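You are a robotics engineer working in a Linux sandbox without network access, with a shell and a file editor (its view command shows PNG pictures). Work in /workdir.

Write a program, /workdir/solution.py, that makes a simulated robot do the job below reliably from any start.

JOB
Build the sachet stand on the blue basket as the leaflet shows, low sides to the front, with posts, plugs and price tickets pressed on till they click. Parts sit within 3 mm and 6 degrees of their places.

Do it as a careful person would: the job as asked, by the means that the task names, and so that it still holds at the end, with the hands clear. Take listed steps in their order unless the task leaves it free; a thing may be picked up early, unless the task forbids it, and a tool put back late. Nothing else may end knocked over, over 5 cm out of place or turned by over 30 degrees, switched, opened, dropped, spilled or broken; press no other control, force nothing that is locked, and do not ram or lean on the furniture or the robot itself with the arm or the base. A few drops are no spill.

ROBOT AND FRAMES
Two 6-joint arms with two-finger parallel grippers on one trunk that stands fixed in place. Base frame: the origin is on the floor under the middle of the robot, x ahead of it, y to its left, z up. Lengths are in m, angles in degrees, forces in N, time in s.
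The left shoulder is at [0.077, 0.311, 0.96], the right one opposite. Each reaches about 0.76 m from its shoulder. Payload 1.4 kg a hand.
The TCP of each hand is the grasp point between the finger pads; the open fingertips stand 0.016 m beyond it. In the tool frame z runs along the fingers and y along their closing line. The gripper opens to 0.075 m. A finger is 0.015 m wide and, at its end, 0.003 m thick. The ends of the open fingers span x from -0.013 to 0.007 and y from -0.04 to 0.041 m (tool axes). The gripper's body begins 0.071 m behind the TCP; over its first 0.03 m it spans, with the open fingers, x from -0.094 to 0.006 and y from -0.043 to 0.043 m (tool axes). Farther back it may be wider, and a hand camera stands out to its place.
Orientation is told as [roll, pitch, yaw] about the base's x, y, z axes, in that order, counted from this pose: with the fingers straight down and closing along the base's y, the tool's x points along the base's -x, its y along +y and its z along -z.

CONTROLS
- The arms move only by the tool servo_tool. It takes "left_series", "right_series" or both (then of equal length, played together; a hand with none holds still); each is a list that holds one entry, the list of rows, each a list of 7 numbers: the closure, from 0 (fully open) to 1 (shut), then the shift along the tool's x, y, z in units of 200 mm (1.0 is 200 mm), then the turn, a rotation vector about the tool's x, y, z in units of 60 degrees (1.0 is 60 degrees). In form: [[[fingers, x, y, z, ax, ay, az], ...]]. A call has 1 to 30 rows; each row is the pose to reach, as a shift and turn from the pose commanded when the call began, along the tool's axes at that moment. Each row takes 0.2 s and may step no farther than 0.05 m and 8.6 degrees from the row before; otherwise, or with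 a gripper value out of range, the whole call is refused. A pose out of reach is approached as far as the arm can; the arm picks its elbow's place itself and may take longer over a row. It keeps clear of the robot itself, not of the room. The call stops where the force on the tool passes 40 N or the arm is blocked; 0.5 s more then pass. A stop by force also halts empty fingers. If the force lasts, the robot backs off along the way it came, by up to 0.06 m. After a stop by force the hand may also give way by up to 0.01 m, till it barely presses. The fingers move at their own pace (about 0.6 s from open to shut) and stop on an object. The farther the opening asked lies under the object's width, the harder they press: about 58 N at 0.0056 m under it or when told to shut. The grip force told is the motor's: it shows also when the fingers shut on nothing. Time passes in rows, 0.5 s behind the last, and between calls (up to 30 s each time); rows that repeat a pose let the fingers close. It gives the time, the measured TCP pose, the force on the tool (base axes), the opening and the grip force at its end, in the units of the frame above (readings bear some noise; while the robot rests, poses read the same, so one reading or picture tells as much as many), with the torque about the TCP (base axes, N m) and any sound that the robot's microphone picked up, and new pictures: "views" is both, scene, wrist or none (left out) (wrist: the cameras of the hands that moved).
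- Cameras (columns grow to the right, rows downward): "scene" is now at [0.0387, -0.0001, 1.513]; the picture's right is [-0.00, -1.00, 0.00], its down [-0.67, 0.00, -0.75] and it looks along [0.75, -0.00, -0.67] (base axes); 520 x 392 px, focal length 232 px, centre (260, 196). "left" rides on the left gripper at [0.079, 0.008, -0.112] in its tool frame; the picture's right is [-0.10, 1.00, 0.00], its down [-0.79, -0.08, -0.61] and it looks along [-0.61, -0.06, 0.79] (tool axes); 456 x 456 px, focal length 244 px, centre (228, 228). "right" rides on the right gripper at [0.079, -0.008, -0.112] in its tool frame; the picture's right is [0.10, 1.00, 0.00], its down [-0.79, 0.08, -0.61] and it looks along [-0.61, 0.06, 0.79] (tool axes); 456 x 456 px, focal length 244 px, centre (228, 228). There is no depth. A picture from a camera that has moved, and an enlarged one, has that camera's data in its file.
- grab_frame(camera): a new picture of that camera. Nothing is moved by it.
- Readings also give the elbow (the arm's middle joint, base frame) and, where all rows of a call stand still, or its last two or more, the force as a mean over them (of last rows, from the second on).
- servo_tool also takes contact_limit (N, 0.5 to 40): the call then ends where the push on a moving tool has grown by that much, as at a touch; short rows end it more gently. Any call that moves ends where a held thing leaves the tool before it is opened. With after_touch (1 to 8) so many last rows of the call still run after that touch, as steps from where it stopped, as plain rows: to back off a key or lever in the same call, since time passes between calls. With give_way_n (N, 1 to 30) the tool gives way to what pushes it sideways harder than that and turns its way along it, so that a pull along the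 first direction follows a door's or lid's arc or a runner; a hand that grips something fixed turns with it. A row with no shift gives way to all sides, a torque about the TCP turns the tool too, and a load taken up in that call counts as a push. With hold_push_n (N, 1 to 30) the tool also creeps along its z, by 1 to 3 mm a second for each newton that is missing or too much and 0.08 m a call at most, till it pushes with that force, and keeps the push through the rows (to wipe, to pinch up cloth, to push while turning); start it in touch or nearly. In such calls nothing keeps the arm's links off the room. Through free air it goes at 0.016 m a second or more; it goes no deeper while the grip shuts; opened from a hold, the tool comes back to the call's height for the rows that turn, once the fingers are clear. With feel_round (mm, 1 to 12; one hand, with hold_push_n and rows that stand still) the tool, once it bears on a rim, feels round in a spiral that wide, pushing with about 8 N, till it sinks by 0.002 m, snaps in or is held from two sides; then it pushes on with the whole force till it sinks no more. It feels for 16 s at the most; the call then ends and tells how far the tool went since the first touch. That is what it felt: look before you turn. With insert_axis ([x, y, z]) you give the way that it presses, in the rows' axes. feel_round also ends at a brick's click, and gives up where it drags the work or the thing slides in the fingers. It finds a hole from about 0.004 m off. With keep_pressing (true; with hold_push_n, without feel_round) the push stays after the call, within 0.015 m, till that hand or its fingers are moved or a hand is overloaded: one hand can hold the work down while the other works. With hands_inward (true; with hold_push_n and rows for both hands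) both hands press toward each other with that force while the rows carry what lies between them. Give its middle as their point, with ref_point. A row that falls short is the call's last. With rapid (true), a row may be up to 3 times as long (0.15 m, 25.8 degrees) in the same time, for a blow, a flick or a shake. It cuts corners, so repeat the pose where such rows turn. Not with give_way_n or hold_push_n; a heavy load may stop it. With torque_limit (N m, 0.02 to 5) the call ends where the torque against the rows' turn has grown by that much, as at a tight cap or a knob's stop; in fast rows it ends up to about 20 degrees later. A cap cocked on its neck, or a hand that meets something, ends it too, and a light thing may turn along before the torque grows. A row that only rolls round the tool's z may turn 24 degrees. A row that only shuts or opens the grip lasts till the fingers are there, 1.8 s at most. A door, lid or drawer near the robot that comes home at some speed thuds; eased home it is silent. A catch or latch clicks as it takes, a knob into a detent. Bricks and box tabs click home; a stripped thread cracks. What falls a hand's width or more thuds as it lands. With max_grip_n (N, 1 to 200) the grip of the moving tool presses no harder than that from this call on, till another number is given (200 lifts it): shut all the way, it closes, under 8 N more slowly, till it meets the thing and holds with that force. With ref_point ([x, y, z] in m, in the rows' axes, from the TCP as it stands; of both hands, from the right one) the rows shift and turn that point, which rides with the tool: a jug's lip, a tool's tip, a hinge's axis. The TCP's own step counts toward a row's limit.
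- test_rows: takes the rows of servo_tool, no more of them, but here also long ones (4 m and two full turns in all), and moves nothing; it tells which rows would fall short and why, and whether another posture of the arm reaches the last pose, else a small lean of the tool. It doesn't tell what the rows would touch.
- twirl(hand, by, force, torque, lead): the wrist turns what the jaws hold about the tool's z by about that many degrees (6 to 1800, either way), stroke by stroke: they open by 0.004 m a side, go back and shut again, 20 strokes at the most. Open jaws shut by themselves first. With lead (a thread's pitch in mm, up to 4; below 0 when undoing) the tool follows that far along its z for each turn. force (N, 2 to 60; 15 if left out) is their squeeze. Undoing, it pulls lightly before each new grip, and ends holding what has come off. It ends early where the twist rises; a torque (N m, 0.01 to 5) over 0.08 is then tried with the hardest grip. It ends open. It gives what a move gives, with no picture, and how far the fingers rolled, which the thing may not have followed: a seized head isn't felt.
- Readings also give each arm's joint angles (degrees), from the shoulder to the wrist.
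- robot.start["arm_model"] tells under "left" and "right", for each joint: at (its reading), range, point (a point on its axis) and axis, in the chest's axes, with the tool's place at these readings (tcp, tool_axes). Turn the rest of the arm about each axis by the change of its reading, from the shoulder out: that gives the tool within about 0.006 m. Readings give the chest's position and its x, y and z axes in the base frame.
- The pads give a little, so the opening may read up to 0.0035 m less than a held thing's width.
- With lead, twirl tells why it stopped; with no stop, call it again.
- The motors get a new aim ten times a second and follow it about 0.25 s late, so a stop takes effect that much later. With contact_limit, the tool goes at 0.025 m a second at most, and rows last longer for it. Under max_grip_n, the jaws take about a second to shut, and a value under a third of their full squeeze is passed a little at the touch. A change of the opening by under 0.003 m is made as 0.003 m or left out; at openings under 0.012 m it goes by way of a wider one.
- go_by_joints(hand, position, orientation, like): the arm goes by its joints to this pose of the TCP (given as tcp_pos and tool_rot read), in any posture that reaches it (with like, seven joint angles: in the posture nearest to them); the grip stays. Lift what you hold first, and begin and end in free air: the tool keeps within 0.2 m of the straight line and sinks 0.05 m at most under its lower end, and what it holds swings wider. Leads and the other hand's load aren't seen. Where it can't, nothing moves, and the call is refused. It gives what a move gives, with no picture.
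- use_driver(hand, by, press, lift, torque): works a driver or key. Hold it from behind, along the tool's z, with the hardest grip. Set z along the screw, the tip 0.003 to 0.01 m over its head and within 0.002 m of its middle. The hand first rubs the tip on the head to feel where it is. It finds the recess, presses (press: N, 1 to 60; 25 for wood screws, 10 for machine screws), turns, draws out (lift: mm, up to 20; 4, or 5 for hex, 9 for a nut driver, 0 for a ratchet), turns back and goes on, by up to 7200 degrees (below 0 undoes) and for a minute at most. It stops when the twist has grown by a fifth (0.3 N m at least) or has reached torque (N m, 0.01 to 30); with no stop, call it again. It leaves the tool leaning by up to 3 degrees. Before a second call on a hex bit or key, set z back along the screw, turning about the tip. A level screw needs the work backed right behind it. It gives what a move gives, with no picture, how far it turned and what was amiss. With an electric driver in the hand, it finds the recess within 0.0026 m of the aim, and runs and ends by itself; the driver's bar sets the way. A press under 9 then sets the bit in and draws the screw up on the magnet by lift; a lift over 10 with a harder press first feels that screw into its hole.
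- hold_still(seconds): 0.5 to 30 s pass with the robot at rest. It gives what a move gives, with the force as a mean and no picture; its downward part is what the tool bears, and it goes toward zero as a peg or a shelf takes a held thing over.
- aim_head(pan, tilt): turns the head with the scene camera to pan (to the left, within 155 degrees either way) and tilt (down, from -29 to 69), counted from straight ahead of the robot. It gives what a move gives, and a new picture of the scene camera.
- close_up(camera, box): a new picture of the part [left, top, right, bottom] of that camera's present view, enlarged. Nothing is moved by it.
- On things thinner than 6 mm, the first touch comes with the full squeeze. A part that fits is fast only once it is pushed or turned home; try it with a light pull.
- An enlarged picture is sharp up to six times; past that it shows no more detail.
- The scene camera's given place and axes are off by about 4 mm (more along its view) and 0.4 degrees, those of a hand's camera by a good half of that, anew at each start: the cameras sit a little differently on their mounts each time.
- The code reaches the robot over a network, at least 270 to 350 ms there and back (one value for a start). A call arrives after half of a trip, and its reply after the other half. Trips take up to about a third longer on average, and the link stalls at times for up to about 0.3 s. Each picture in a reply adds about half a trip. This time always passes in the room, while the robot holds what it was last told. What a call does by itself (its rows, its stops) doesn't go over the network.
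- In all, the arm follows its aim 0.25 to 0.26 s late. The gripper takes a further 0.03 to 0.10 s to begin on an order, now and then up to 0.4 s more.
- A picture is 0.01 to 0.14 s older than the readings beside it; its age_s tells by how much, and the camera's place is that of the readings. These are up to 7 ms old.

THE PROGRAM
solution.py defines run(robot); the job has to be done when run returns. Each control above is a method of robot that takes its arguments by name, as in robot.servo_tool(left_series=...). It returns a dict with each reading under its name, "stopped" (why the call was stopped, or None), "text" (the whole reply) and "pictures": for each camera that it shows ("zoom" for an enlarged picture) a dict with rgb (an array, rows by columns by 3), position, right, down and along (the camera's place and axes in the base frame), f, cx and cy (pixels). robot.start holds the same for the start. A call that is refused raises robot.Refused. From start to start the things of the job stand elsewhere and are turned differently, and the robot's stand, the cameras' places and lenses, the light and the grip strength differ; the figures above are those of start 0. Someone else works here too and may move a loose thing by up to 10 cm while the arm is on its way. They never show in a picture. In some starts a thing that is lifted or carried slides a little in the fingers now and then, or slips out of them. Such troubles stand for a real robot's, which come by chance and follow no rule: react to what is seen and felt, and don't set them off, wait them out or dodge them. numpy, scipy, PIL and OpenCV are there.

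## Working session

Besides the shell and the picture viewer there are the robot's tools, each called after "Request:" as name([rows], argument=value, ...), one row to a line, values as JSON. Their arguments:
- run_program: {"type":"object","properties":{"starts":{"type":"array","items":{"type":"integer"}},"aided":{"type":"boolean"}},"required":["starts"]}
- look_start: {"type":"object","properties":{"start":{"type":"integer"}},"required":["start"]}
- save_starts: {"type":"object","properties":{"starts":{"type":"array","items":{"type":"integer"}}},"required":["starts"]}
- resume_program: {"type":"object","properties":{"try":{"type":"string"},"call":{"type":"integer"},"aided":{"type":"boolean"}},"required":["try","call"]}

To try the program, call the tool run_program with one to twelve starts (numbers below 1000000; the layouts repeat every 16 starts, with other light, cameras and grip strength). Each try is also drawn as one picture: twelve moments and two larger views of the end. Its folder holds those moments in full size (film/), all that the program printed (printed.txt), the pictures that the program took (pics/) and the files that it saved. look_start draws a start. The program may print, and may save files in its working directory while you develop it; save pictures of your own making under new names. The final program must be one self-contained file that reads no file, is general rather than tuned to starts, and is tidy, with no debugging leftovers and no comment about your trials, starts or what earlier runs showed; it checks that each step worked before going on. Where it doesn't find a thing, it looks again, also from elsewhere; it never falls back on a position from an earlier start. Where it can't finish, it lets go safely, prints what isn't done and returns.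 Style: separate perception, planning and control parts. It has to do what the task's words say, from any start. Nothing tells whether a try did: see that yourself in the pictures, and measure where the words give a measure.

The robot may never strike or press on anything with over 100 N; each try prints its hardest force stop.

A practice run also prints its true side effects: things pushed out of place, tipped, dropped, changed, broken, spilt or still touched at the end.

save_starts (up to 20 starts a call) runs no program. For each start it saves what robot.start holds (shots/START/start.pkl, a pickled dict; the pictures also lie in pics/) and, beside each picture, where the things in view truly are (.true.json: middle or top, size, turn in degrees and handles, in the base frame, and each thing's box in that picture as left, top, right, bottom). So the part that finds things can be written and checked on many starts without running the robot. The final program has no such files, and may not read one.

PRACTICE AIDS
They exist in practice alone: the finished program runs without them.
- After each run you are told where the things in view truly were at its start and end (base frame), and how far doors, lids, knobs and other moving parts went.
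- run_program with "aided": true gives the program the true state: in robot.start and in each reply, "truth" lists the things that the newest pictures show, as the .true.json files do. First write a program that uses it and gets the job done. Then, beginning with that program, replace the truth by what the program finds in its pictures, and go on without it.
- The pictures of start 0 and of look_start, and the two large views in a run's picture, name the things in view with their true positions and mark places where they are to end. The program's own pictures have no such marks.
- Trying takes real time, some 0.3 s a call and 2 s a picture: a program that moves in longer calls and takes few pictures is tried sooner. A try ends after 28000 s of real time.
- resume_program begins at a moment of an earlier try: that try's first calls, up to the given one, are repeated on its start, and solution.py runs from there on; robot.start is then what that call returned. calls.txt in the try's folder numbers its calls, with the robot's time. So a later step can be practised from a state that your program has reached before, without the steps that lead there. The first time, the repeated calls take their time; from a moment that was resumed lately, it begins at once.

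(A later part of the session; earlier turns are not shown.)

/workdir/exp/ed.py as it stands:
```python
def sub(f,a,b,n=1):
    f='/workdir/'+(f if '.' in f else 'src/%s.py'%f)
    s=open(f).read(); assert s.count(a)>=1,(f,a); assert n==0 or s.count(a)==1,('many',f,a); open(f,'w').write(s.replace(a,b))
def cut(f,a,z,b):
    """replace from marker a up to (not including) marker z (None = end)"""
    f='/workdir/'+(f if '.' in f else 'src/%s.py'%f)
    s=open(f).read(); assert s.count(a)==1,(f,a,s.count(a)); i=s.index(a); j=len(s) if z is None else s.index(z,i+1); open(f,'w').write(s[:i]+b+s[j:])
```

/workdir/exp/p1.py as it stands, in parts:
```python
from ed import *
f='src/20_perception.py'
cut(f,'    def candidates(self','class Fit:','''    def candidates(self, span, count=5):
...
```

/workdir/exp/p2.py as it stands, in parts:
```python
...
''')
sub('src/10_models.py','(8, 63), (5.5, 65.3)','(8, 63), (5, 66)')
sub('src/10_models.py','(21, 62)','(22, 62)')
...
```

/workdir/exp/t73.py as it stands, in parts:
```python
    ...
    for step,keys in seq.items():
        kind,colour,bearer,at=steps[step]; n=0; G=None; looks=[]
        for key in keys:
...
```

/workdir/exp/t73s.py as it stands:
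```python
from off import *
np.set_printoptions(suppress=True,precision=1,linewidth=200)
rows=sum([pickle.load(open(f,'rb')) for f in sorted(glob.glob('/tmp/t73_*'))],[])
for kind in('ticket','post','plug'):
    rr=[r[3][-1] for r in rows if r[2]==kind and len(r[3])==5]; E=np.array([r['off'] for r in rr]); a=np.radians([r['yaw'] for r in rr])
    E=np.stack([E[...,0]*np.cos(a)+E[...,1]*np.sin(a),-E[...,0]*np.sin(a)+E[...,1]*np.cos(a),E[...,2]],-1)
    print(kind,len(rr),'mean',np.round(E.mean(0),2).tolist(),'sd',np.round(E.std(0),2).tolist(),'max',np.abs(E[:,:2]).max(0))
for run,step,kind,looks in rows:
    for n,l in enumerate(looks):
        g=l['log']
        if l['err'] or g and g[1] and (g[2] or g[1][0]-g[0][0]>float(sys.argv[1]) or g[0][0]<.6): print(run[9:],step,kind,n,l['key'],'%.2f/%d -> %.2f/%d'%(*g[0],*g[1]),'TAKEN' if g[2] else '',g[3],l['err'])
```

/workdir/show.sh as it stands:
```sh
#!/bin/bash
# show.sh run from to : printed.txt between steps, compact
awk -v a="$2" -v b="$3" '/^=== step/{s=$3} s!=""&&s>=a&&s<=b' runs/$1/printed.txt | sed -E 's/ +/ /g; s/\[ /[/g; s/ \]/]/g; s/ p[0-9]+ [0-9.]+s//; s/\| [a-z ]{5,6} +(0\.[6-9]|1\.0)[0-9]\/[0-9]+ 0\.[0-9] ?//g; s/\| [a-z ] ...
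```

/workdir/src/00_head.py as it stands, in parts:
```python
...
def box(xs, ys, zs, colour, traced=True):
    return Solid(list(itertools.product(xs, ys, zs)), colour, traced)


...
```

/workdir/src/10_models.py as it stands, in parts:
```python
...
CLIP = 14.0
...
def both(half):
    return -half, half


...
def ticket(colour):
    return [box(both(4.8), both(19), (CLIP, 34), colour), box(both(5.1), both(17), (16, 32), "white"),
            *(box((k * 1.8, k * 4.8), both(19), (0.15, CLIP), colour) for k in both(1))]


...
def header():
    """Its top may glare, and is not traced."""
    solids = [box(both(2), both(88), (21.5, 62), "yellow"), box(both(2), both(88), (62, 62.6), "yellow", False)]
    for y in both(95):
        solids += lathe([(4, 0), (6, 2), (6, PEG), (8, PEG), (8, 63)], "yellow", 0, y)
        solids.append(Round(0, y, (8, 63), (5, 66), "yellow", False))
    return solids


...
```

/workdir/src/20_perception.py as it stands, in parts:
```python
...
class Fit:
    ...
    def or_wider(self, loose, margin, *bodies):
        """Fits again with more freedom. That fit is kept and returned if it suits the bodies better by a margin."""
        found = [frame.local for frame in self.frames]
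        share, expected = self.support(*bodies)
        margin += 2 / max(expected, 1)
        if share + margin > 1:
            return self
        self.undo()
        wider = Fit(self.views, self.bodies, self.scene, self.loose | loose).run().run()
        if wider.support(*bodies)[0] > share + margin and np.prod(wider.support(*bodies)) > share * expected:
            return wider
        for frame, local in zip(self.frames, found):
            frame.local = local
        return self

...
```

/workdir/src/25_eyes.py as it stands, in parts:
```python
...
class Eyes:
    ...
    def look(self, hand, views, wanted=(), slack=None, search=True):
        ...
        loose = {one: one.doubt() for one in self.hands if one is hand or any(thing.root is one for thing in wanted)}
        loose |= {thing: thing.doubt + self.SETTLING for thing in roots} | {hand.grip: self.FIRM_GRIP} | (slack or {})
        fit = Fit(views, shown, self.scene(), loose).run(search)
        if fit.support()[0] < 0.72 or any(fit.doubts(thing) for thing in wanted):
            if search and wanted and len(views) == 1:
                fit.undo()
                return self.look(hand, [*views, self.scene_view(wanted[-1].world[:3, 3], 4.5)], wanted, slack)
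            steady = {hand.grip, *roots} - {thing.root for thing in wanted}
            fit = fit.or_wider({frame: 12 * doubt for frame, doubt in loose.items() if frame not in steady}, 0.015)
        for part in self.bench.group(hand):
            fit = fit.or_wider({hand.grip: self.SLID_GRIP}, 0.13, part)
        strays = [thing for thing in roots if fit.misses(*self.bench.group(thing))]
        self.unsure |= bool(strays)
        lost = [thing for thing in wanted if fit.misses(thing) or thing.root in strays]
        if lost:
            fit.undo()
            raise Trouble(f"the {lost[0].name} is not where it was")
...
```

```bash
cd /workdir && while pgrep -f t73.py >/dev/null; do sleep 5; done; cat /tmp/t73.log; ./py exp/t73s.py .07
```

```text
ticket 28 mean [0.02, 0.06, 1.72] sd [1.14, 0.42, 0.79] max [3.9 0.8]
post 89 mean [0.37, -0.13, 1.61] sd [0.49, 0.32, 0.5] max [1.5 1.1]
plug 18 mean [-0.05, 0.09, 1.78] sd [0.54, 0.27, 0.56] max [1.1 0.6]
42 5 post 2 fit057 0.56/16 -> 0.76/17  [-1.4 -0.1  1.8 -0.   1.   0.1] 
42 5 post 4 fit059 0.57/14 -> 0.75/16  [-2.5 -0.1  2.8 -0.1 -1.4  0.1] 
42 14 ticket 3 fit122 0.74/130 -> 0.86/146  [-4.4 -0.5  6.3 -0.9  8.6 -0.6] 
42 16 header 0 fit146 0.83/52 -> 0.96/56  [-4.1 -0.4  1.  -2.5  0.7 -1.5] 
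43 2 post 4 fit036 0.76/37 -> 0.91/34  [ 0.1 -0.1  0.2  0.1  3.1 -0.1] 
43 3 post 3 fit042 0.75/32 -> 0.83/30  [ 0.   0.   0.2  0.3 -0.1 -0.3] 
43 16 header 2 fit140 0.62/78 -> 0.95/73 TAKEN [-0.7  0.8  2.3  6.   0.8  2.9] 
44 2 post 5 fit037 0.51/35 -> 0.56/32  [ 0.2  0.1  1.8 -0.2 -1.5 -0. ] 
44 3 post 0 fit040 0.57/42 -> 0.59/32  [ 1.1  0.2  2.6 -0.4 -2.1  0. ] 
44 3 post 4 fit044 0.59/17 -> 0.45/22  [ 0.  -0.1 -0.4  0.5  2.2 -0.3] 
44 5 post 2 fit056 0.50/16 -> 0.68/19  [ 0.7 -0.   1.   0.1 -2.   0. ] 
44 14 ticket 1 fit118 0.81/214 -> 0.91/239  [-1.9  0.1  2.3  0.9  4.6  0.6] 
44 14 ticket 3 fit120 0.73/125 -> 0.93/151 TAKEN [-2.   0.2  2.5  0.6  4.6  0.4] 
44 15 divider 0 fit126 0.49/47 -> 0.68/47 TAKEN [-5.6 -0.  -2.3 -0.3  4.7  0.3] 
44 15 divider 1 fit127 0.69/72 -> 0.94/72 TAKEN [ 5.1  0.2 -0.7  0.  -2.7 -0.6] 
44 15 divider 3 fit129 0.64/75 -> 0.74/78  [ 1.7 -0.4  1.5  0.2 -2.  -2.8] 
44 17 plug 0 fit145 0.54/13 -> 0.80/10  [-0.2 -0.  -2.  -0.4 -4.   0.5] 
44 17 plug 3 fit148 0.76/125 -> 0.86/129  [ 0.8  0.  -1.3  0.1 -1.4 -0.1] 
44 17 plug 4 fit149 0.58/19 -> 0.58/19  [ 0.   0.  -0.1 -0.  -0.1 -0. ] 
44 18 plug 0 fit152 0.61/18 -> 0.76/17  [ 1.3 -0.  -1.6  0.2 -4.6 -0. ] 
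45 5 post 2 fit056 0.63/19 -> 0.72/18  [-0.8  0.1  0.8 -0.4  0.5  0.1] 
45 5 post 4 fit058 0.59/17 -> 0.59/17  [-1.9 -0.1  1.9 -0.1 -1.2  0.2] 
45 7 ticket 3 fit071 0.74/119 -> 0.91/140 TAKEN [-4.6  0.5  6.6  0.5  8.4  0.3] 
45 15 divider 3 fit128 0.66/71 -> 0.83/76 TAKEN [-0.8 -0.2 -1.3  0.4  1.5 -4. ] 
45 17 plug 1 fit150 0.62/121 -> 0.75/114  [-0.7  0.2 -1.5  0.2  9.1 -1.7] 
45 17 plug 4 fit153 0.50/18 -> 0.64/11  [ 4.3 -0.   3.9  0.5  1.1 -0.6] 
46 2 post 2 fit034 0.47/55 -> 0.68/57 TAKEN [-1.8 -0.1  0.2 -0.4  1.3  1. ] 
46 2 post 5 fit037 0.51/37 -> 0.53/38  [-1.   0.1  0.7 -0.1 -1.4 -0.3] 
46 5 post 4 fit058 0.73/15 -> 0.81/16  [-1.1 -0.   1.5 -0.6  2.4  0.4] 
46 7 ticket 3 fit071 0.75/126 -> 0.82/141  [-4.1  0.8  5.7 -0.8  7.5 -0.6] 
46 17 plug 2 fit156 0.79/29 -> 0.90/31  [ 0.4  0.2  0.2 -0.2 -5.6 -0.8] 
46 18 plug 2 fit163 0.61/28 -> 0.70/30  [ 1.2  0.  -2.1 -0.2 -0.2 -0. ] 
47 5 post 2 fit055 0.67/18 -> 0.85/20  [ 0.2 -0.1  1.1  0.3 -0.8 -0.1] 
47 5 post 3 fit056 0.58/38 -> 0.90/40 TAKEN [-1.  -0.1  2.6 -0.4  0.2  0.4] 
47 17 plug 0 fit153 0.42/12 -> 0.90/10 TAKEN [-1.6 -0.  -0.9  0.2 -1.8 -0.1] 
47 17 plug 1 fit154 0.64/115 -> 0.72/112  [ 2.5  0.1 -0.4 -0.7 -1.8 -0.1] 
47 17 plug 2 fit155 0.76/29 -> 0.86/29  [ 1.  -0.1 -0.7  0.4 -0.1  0.2] 
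47 18 plug 0 fit160 0.72/18 -> 0.82/17  [ 0.3 -0.  -2.2 -0.5 -1.5  0.4] 
47 18 plug 4 fit164 0.74/23 -> 0.86/21  [ 0.8 -0.2 -1.1  0.  -1.6  0.6] 
49 3 post 0 fit039 0.59/34 -> 0.53/36  [-1.   0.3  0.6 -0.3 -3.4 -0.2] 
49 3 post 2 fit041 0.57/28 -> 0.53/30  [-0.9  0.1  1.1 -0.1 -1.7  0.1] 
49 3 post 3 fit042 0.57/28 -> 0.54/28  [-0.9  0.   1.1 -0.2 -1.6  0.1] 
49 3 post 5 fit046 0.38/24 -> 0.53/30  [ 1.3  0.1 -1.2  0.5  0.9 -0.9] 
49 5 post 4 fit061 0.25/4 -> 0.50/4  [ 0.   0.   3.5 -0.6  1.2  0.2] 
49 9 post 0 fit085 0.59/34 -> 0.48/33  [-0.2  0.4 -0.1 -0.2 -1.8 -0.4] 
49 14 ticket 0 fit122 0.58/57 -> 0.53/68  [-0.   0.1  0.5 -0.8 -1.5 -0.2] 
49 14 ticket 2 fit126 0.50/42 -> 0.38/53  [-0.2 -0.   1.  -0.2 -1.1  0.2] 
49 14 ticket 3 fit127 0.47/43 -> 0.37/52  [-0.4  0.   1.1 -0.2 -1.1  0.1] 
49 14 ticket 6 fit139 0.43/42 -> 0.37/52  [-0.2  0.   1.3 -0.2 -1.2  0.3] 
49 14 ticket 7 fit140 0.45/42 -> 0.37/52  [-0.3 -0.   1.1 -0.2 -1.2  0.2] 
49 14 ticket 10 fit145 0.47/38 -> 0.47/38  [ 0.4 -0.  -0.3 -0.2  0.4  0.1] 
50 7 ticket 3 fit075 0.63/126 -> 0.70/115  [-4.  -0.4  6.  -1.2  4.8 -0.8] 
50 7 ticket 4 fit076 0.64/126 -> 0.71/115  [-3.9 -0.5  6.1 -0.8  5.  -0.6] 
50 7 ticket 6 fit078 0.57/37 -> 0.58/38  [ 0.3 -0.1 -0.7 -0.   3.4  0.1] 
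50 7 ticket 7 fit087 0.51/41 -> 0.54/41  [-0.3 -0.   0.1 -0.2  2.3  0.1] 
50 7 ticket 8 fit088 0.50/40 -> 0.51/41  [-0.4 -0.   0.3 -0.2  1.7  0. ] 
50 7 ticket 9 fit091 0.63/126 -> 0.70/115  [-4.2 -0.5  6.  -0.6  5.  -0.4] 
50 7 ticket 11 fit095 0.61/126 -> 0.71/116  [-3.9 -0.5  6.1 -0.2  5.3 -0.2] 
50 7 ticket 12 fit098 0.61/126 -> 0.70/114  [-4.  -0.5  6.2 -0.5  5.3 -0.3] 
50 7 ticket 16 fit114 0.53/40 -> 0.54/41  [-0.  -0.1 -0.5 -0.4  3.2  0.1] 
50 7 ticket 17 fit115 0.47/40 -> 0.54/41  [-0.1 -0.1 -0.5 -0.4  3.2  0.1] 
50 7 ticket 18 fit118 0.63/126 -> 0.78/142 TAKEN [-4.2 -0.4  5.  -0.5  8.5 -0.6] 
50 7 ticket 19 fit119 0.33/30 -> 0.52/33  [ 3.   0.1 -3.  -0.8 -2.2  0.1] 
50 14 ticket 2 fit167 0.49/45 -> 0.48/44  [-0.1  0.   1.1 -0.3 -2.1  0.3] 
50 14 ticket 3 fit168 0.49/45 -> 0.48/44  [-0.2  0.   1.  -0.3 -2.1  0.2] 
50 14 ticket 11 fit185 0.47/47 -> 0.45/44  [-0.5  0.   1.6 -0.1 -1.8  0.3] 
50 14 ticket 12 fit186 0.47/47 -> 0.45/44  [-0.6  0.   1.6 -0.1 -1.8  0.3] 
50 14 ticket 14 fit190 0.46/37 -> 0.46/39  [ 0.6 -0.1 -0.7 -0.1  0.7  0. ] 
50 15 divider 2 fit199 0.79/81 -> 0.93/72  [-0.1 -0.1 -2.1  0.3 -1.5 -0.2] 
50 17 plug 0 fit228 0.38/16 -> 0.56/16  [ 0.9  0.3 -3.  -1.1 -0.2 -0.1] 
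50 17 plug 4 fit236 0.38/13 -> 0.43/14  [ 0.2 -0.   0.2  0.1  1.5  0. ] 
50 18 plug 2 fit241 0.48/31 -> 0.59/32  [ 1.  -0.1 -1.1  0.4  0.8 -0.1] 
51 6 basket 2 fit062 0.68/93 -> 0.82/92  [ 2.1 -0.   1.5 -0.   0.4  0.1] 
51 7 ticket 3 fit070 0.75/122 -> 0.91/140 TAKEN [-4.6 -0.4  6.8 -0.6  8.5 -0.2] 
51 14 ticket 3 fit120 0.75/122 -> 0.90/139  [-4.4 -0.5  6.3 -0.7  7.5 -0.3] 
51 17 plug 4 fit142 0.65/17 -> 0.74/19  [ 0.7 -0.  -0.5  0.3 -2.8 -0.1] 
51 18 plug 2 fit147 0.63/30 -> 0.77/30  [ 0.1 -0.  -0.4  0.9  1.7 -0.7] 
52 1 divider 4 fit029 0.84/73 -> 0.92/79  [ 2.2 -0.1  2.3  0.1 -0.8  0.3] 
52 17 plug 0 fit150 0.36/14 -> 0.46/13  [-0.   0.1 -1.8 -0.5 -1.  -0. ] 
52 17 plug 2 fit154 0.80/30 -> 0.90/30  [ 0.7  0.  -1.1  0.  -4.8 -0.2] 
52 17 plug 3 fit155 0.72/116 -> 0.84/117  [ 1.3  0.  -1.6 -0.  -5.2 -0. ] 
52 17 plug 4 fit156 0.59/17 -> 0.63/19  [-0.8  0.1  1.8 -0.1 -1.7 -0.4] 
56 4 post 4 fit050 0.78/37 -> 0.86/36  [ 0.4 -0.1 -0.   0.1  1.4  0.1] 
56 5 post 4 fit057 0.67/15 -> 0.79/14  [-1.2  0.1  2.5 -0.3 -5.3  0.1] 
56 14 ticket 1 fit117 0.79/219 -> 0.89/234  [-2.  -0.2  2.9 -1.   4.9 -0.6] 
56 14 ticket 3 fit119 0.74/129 -> 0.97/151 TAKEN [-1.9  0.1  2.4 -0.6  5.5 -0.5] 
56 17 plug 0 fit141 0.47/19 -> 0.47/19  [ 0.1  0.   0.   0.  -0.2 -0.2] 
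64 5 post 2 fit055 0.59/17 -> 0.75/16  [ 0.5  0.   0.4  0.2 -1.5 -0.2] 
64 5 post 4 fit057 0.50/16 -> 0.75/16  [-0.2  0.1  0.7  0.1 -4.5 -0.2] 
64 15 divider 2 fit127 0.77/70 -> 0.91/75  [ 0.1 -0.  -1.5 -0.2 -0.1 -0.7] 
64 15 divider 6 fit140 0.74/69 -> 0.82/79  [ 1.1  0.1 -1.7 -0.4  1.8 -1.2] 
64 15 divider 11 fit156 0.53/70 -> 0.70/66 TAKEN [ 0.6 -1.3  0.3 -1.3 -5.9 -0.4] 
64 15 divider 12 fit157 0.58/65 -> 0.51/69  [2.1 0.8 1.9 1.1 2.9 1.4] 
64 15 divider 13 fit158 0.57/60 -> 0.53/53  [-1.9  0.1 -0.3 -0.6 -1.1  0.2] 
64 15 divider 14 fit159 0.55/58 -> 0.61/66  [ 1.4  0.8 -0.2  1.1  2.8  1.5] 
64 15 divider 16 fit168 0.67/58 -> 0.76/63  [-0.8  0.8 -0.2  1.2 -3.  -1.8] 
64 15 divider 17 fit169 0.68/57 -> 0.78/63  [-2.7  0.8  0.7 -0.5 -0.6 -0.6] 
64 15 divider 19 fit173 0.60/57 -> 0.72/89  [-0.8  0.8 -1.3  0.6  2.9 -2.3] 
64 15 divider 20 fit174 0.59/56 -> 0.61/67  [1.6 0.6 0.7 1.2 1.9 1.9] 
64 15 divider 44 fit235 0.79/52 -> 0.87/112  [-0.9  1.  -0.8  0.9 -0.9 -2.4] 
64 15 divider 46 fit237 0.69/51 -> 0.81/64  [-1.2  0.8 -2.1  0.8 -1.3 -2. ] 
64 15 divider 47 fit245 0.62/58 -> 0.75/57  [-1.3 -0.2  1.  -2.7  2.8  2.7] 
```

```bash
cd /workdir && ./show.sh 024_start49 14 14 | head -34; ./py - <<'E'
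import cv2,numpy as np
r=lambda s,n:cv2.imread('runs/024_start%d/fit%03d.jpg'%(s,n))
z=lambda a:cv2.resize(a[200:428,228:456],None,fx=2,fy=2,interpolation=cv2.INTER_CUBIC)
top=np.hstack([z(r(49,122)),r(49,125)[114:570,802:1258],z(r(49,126)),z(r(50,167))])
cv2.imwrite('/tmp/m.png',top)
E
```

```text
=== step 14 green ticket call 568 time 1278.5 cpu 97
 hold right green ticket tilt 56 hd 0 [-7 0 33] w 38 q [51 46 102 -14 37 35]
 fit118 c572 0.80/445 | right [0 0.5 0.8][0 -0.2 -0.1] 
 settle 1 [-0.1 -1 -1.1] [0.4 0.2 -0.2]
 fit119 c575 0.67/393 | right [-0.1 -0.2 0.2][0.2 -0.1 0] | post r 0.18/28 0.3 
 fit120 c575 0.66/392 | right [-0.3 0.2 0.4][0.3 -0.2 0.1] | post r 0.18/28 0.2 
 fit121 c575 0.66/392 | right [-0.3 0.2 0.4][0.3 -0.2 0.1] | post r 0.18/28 0.2 
 settle 3 [0.1 1.3 -1.5] [-0.4 -0.1 0.5]
 width 0.0373
 fit122 c580 0.67/350 | right [0.3 0.5 0][0 0 0] | post r 0.20/30 0.4 | grip [-0.1 0.2 0.4][-0.2 -0.6 0.1] 0.61/57
 fit123 c580 0.67/366 | right [0.2 1.2 0.2][0.1 0.1 0] | post r 0.20/30 0.4 | grip [-0.1 0.2 0.6][-0.8 -1.5 -0.3] 0.53/68
 fit124 c580 0.67/367 | right [0.2 1.2 0.2][0.1 0.1 0] | post r 0.20/30 0.4 | grip [-0.1 0.2 0.6][-0.8 -1.5 -0.3] 0.52/69
 fit125 c586 0.87/911 | right [0.3 0.4 -0.4][-0.2 0 0] | blue b 0.84/488 1.0 | post r 0.86/72 1.2 | ticket 0.87/106 2.0 | grip [0.6 0.1 -1.1][1.1 -0.5 0.3] 0.91/245
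 fit126 c589 0.74/192 | right [0 -0.1 -1.2][-0.1 0.2 0.1] | grip [-0.1 0 0.8][-0.1 -0.9 0.2] 0.36/53
 fit127 c590 0.89/505 | right [0.1 -0.3 -1.3][-0.2 0.2 0] | grip [-0.1 0 0.8][-0.1 -0.9 0.2] 0.36/53
 fit128 c590 0.90/494 | right [0.2 -0.6 -1.6][-0.3 0.2 0] | grip [-0.3 0 1.5][-0.8 -1.8 -0.2] 0.41/41
 fit129 c590 0.90/496 | right [0.2 -0.6 -1.6][-0.3 0.2 0] | grip [-0.2 -0.1 1.2][-1.4 -2.2 -0.4] 0.47/43
 seen c590 [-0.3 0.8 44.7] [-0.4 -0.4 -0.2] F 
 seen c590 [-0.3 0.8 44.7] [-0.4 -0.4 -0.2] F 
 fit130 c594 0.90/682 | right [-0.1 0.1 0.5][0.2 0.1 0] | grip [0.2 -0.1 -1.1][-0.2 1.4 -0.3] 0.86/160
 seen c594 [-0.8 0.5 20.7] [1.6 0.2 0.4] F 
 settle 2 [0.1 -0.3 0.4] [-0.1 0.1 -0.4]
 settle c596 [-0.3 -0.4 17.9] [0.1 0.2 0.3] F [3.3 1.8 0.0]
 shift c597 [3.6 0.5 15.1] [-1 0 0] F [-0.2 0.9 2.4]
 shift c598 [4.3 0.7 15.1] [-1.1 -0.1 0] F [-0.8 -0.9 2.4]
 shift c599 [5.3 1.3 9.9] [-1 -0.1 0] F [0.3 0.6 1.3]
 bear 6 c600 [2.1 0.1 -6.9] [0.9 0.5 0] F [1.9 0.2 4.5]
 fit131 c601 0.95/296 | right [0.9 -1 0.9][0.1 0.2 0.2] | blue b 0.95/283 2.2 | grip [-0.1 0 -0.1][0 0 0] 0.92/13
 seen c601 [4.9 -1 -8] [1.1 0.4 -0.8] F 
 width 0.037
 fingers c602 [4.9 -1 -8] [1.1 0.4 -0.8] F [1.8 0.6 4.0]
the green ticket went down beside its place; looking again
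 fit132 c608 0.96/358 
 fit133 c608 0.00/0 
```

View /tmp/m.png

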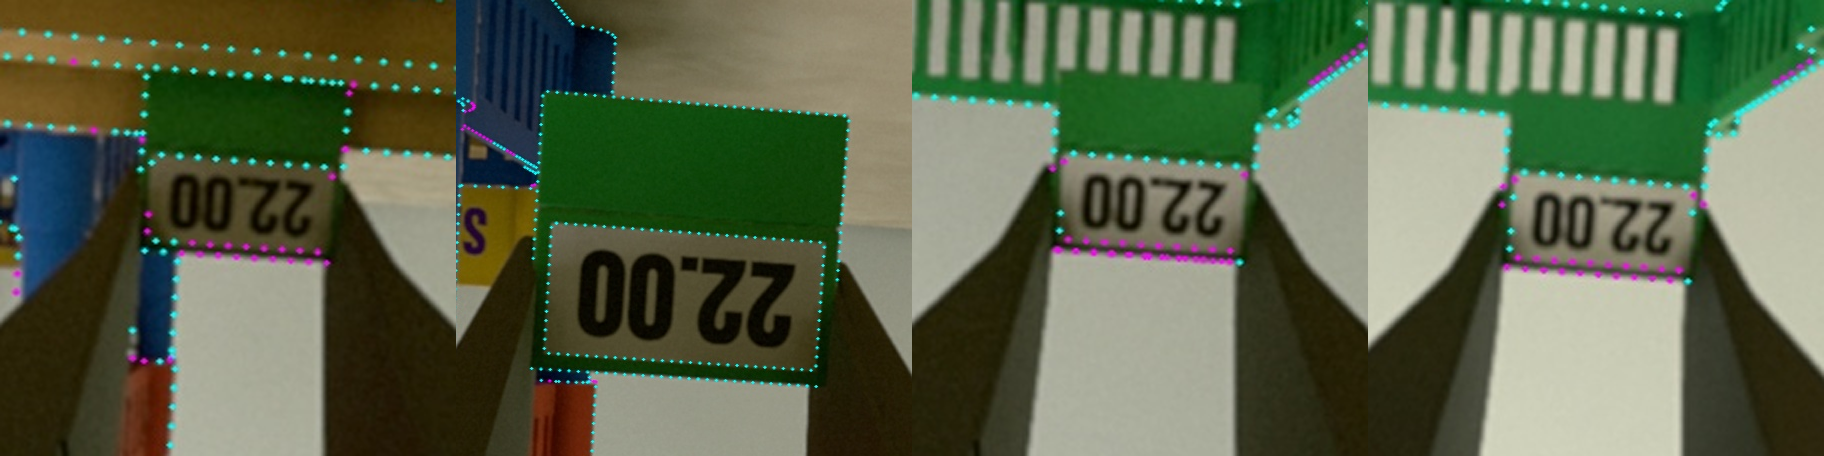

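```bash
cd /workdir && cat > /tmp/e5.py <<'E'
from ed import *
sub('10_models','''    return [box(both(4.8), both(19), (CLIP, 34), colour), box(both(5.1), both(17), (16, 32), "white"),
            *(box''','''    """Its top may glare, and is not traced."""
    return [box(both(4.8), both(19), (CLIP, 32.5), colour), box(both(4.8), both(19), (32.5, 34), colour, False),
            box(both(5.1), both(17), (16, 32), "white"),
            *(box''')
sub('20_perception','margin += 2 / max','margin += 4 / max')
sub('25_eyes','not in steady}, 0.015)','not in steady}, 0.01)')
E
./py /tmp/e5.py; sed -i "s/^        kind,colour,bearer,at=steps\[step\]; n=0; G=None; looks=\[\]/        kind,colour,bearer,at=steps[step]; n=0; G=None; looks=[]\n        if kind not in os.environ.get('KINDS',kind): continue/" exp/t73.py
./py - <<'E'
import pickle,numpy as np
np.set_printoptions(suppress=True,precision=1,linewidth=200)
from scipy.spatial.transform import Rotation as Ro
v=lambda T:np.r_[T[:3,3]*1e3,Ro.from_matrix(T[:3,:3]).as_rotvec()*57.3]
for s,st in ((46,2),(47,5),(52,1),(51,6),(45,15),(44,15),(43,16)):
    r=[r for r in pickle.load(open('/tmp/t73_024_start%d.pkl'%s,'rb')) if r[1]==st][0]; L=r[3]
    print(s,st,r[2])
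    for a,b in zip(L,L[1:]+[None]): print('  ',a['key'],'%.2f/%d'%a['log'][0],v(a['G']),'old',b and v(b['old']),a['off'] if abs(a['off'][2])<8 else '')
E
mkdir -p /tmp/old73; mv /tmp/t73_0* /tmp/old73/; ls runs | grep ^024 | KINDS=ticket xargs -P2 -n1 ./py exp/t73.py; sed -i "s/^for kind in('ticket','post','plug'):/for kind in {r[2] for r in rows}\&{'ticket','post','plug'}:/" exp/t73s.py;  ./py exp/t73s.py .07
```

```text
46 2 post
   fit032 0.73/37 [-0.3  0.1 -0.3  0.4 -0.1 -0.7] old [-0.2  0.1 -0.5  0.4 -0.2 -0.6] 
   fit033 0.90/92 [-0.2  0.1 -0.6  0.4  0.3 -0.7] old [-0.3  0.1 -0.6  0.4  0.7 -0.8] 
   fit034 0.47/55 [-1.9  0.  -0.4  0.   1.6  0.3] old [-0.3  0.1 -0.6  0.4  0.7 -0.8] 
   fit035 0.74/73 [-2.   0.  -0.3  0.   1.6  0.3] old [-1.6  0.1 -0.7 -0.1  0.5  0. ] 
   fit036 0.85/157 [-1.9  0.1 -0.3  0.1  1.5  0.1] old [-1.5  0.2 -0.5  0.1  0.4 -0.3] 
   fit037 0.51/37 [-2.   0.1 -0.3  0.1  1.5  0.1] old None [-0.   0.2  1.6]
47 5 post
   fit053 0.80/35 [ 0.4 -0.2  0.6 -0.  -0.3  0.1] old [ 0.3 -0.2  0.8  0.  -1.1  0. ] 
   fit054 0.92/178 [ 0.3 -0.2 -0.4  0.  -0.   0.1] old [ 0.4 -0.2 -0.6 -0.  -0.1  0.1] 
   fit055 0.67/18 [ 0.3 -0.2 -0.4  0.1 -0.   0. ] old [ 0.7 -0.2  0.4  0.3 -1.1 -0.1] 
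   fit056 0.58/38 [-0.7 -0.3  2.2 -0.3  0.1  0.4] old [-0.2 -0.4  1.8 -0.4 -0.5  0.4] 
   fit057 0.73/15 [-0.8 -0.3  2.2 -0.3  0.1  0.4] old None [ 1.3 -0.7  0. ]
52 1 divider
   fit025 1.00/28 [-0.3  0.1  0.1 -0.1 -0.5 -0.1] old [-0.4  0.1  0.3 -0.1 -0.9 -0.1] [ -85.4 -251.4    4. ]
   fit026 0.91/98 [-0.4  0.1  0.1 -0.2 -0.5 -0.4] old [-0.4  0.2  0.2 -0.2 -0.4 -0.4] 
   fit027 0.81/57 [-0.3 -0.   0.2 -0.2 -0.5 -0.5] old [ 2.1 -0.1  1.4 -0.4 -2.2 -0.2] 
   fit028 0.84/75 [-0.2 -0.1  0.3 -0.4 -0.5 -0.4] old [ 2.1 -0.   2.  -0.4 -2.1 -0.2] 
   fit029 0.84/73 [-0.1 -0.1  0.3 -0.4 -0.5 -0.3] old None 
51 6 basket
   fit060 0.88/97 [ 0.3 -0.   0.3 -0.1 -0.  -0. ] old [ 0.3 -0.   0.3 -0.1  0.  -0. ] 
   fit061 0.96/257 [ 0.3 -0.2  0.2 -0.5  0.1  0.4] old [ 0.3 -0.2  0.2 -0.5  0.1  0.4] 
   fit062 0.68/93 [ 1.6 -0.3  0.9 -1.  -0.1  0.9] old [ 2.5 -0.2  1.7 -0.5  0.4  0.4] 
   fit063 0.83/198 [ 2.3 -0.3  1.2 -0.7  0.2  0.6] old None 
45 15 divider
   fit125 0.91/43 [ 0.1  0.2  0.  -0.   0.1  0.4] old [ 0.1  0.2 -0.  -0.   0.1  0.4] 
   fit126 0.94/106 [ 0.4  0.2 -0.9 -0.   0.2  0.3] old [ 0.5  0.2 -1.1 -0.   0.1  0.3] 
   fit127 0.83/70 [ 0.5  0.2 -0.8 -0.1  0.1  0.4] old [ 0.7  0.1 -1.9 -0.2  0.8  0.4] 
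   fit128 0.66/71 [-0.2  0.1 -2.1  0.3  1.6 -3.6] old None 
44 15 divider
   fit126 0.49/47 [-5.6 -0.  -2.3 -0.3  4.7  0.3] old [ 0.1  0.1  0.  -0.3  0.4  0.4] 
   fit127 0.69/72 [-0.5  0.2 -3.4 -0.3  2.  -0.3] old [-0.1  0.2 -0.1 -0.2  0.1  0.5] 
   fit128 0.85/74 [-0.5  0.2 -3.4 -0.3  2.  -0.3] old [ 0.2  0.2  0.1 -0.2 -0.6  0.5] 
   fit129 0.64/75 [-0.4  0.2 -3.4 -0.2  2.  -0.3] old None 
43 16 header
   fit134 0.62/52 [-0.4  0.2  0.1 -0.2 -0.2 -0. ] old [ 1.   1.3  1.   5.9 -2.2  2.7] 
   fit137 0.66/87 [-0.4  0.3  0.2 -0.2 -0.3 -0.2] old [-0.7  1.4  1.2  6.1  0.1  2.2] 
   fit140 0.62/78 [-1.1  1.   2.4  5.8  0.6  2.6] old [-1.   1.4  2.2  6.   0.3  2.3] 
   fit141 0.96/174 [-1.   1.1  2.3  5.8  0.6  2.6] old None 
ticket 28 mean [-0.33, 0.07, 1.92] sd [0.47, 0.44, 0.48] max [1.8 1.1]
49 14 ticket 3 fit127 0.59/32 -> 0.61/31  [-0.3 -0.   1.  -0.2 -1.1  0.2] 
50 7 ticket 7 fit087 0.53/30 -> 0.52/29  [ 0.3 -0.  -0.5 -0.2  0.7 -0. ] 
50 7 ticket 8 fit088 0.53/30 -> 0.55/31  [ 0.4 -0.1 -1.1  0.1  1.9 -0. ] 
50 7 ticket 16 fit114 0.55/29 -> 0.59/29  [ 0.4 -0.  -1.1 -0.2  2.4  0.1] 
50 7 ticket 17 fit115 0.55/29 -> 0.57/28  [ 0.2  0.  -0.8 -0.3  1.9  0.1] 
50 14 ticket 2 fit167 0.59/34 -> 0.58/31  [-0.4  0.1  1.6 -0.3 -1.7  0.2] 
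```

```bash
cd /workdir && ls && ls src bak && wc -l src/*
```

```text
bak
build.py
dev.py
exp
ln.sh
mont.py
pics
py
runs
shots
show.sh
solution.py
src
start0
tools.py
bak:
src_011
src_014
src_015a
src_017
src_019
src_021
src_023
src_024a

src:
00_head.py
10_models.py
15_kinematics.py
20_perception.py
22_fallen.py
25_eyes.py
30_planning.py
40_control.py
50_job.py
   262 src/00_head.py
   190 src/10_models.py
    59 src/15_kinematics.py
   316 src/20_perception.py
   102 src/22_fallen.py
   304 src/25_eyes.py
   337 src/30_planning.py
   156 src/40_control.py
   381 src/50_job.py
  2107 total
022 = aided drop test 0,6,9,11 after fix (no force stops); next folder 023
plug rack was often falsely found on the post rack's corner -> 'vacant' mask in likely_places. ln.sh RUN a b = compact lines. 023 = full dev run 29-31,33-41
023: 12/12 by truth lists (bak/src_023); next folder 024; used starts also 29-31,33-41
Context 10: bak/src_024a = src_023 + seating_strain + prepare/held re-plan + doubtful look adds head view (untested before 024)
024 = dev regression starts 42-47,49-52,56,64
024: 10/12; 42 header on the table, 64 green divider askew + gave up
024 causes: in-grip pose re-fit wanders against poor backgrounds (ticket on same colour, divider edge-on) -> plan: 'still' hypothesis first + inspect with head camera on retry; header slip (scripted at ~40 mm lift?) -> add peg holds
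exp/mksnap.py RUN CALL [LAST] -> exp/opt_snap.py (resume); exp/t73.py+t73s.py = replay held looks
```

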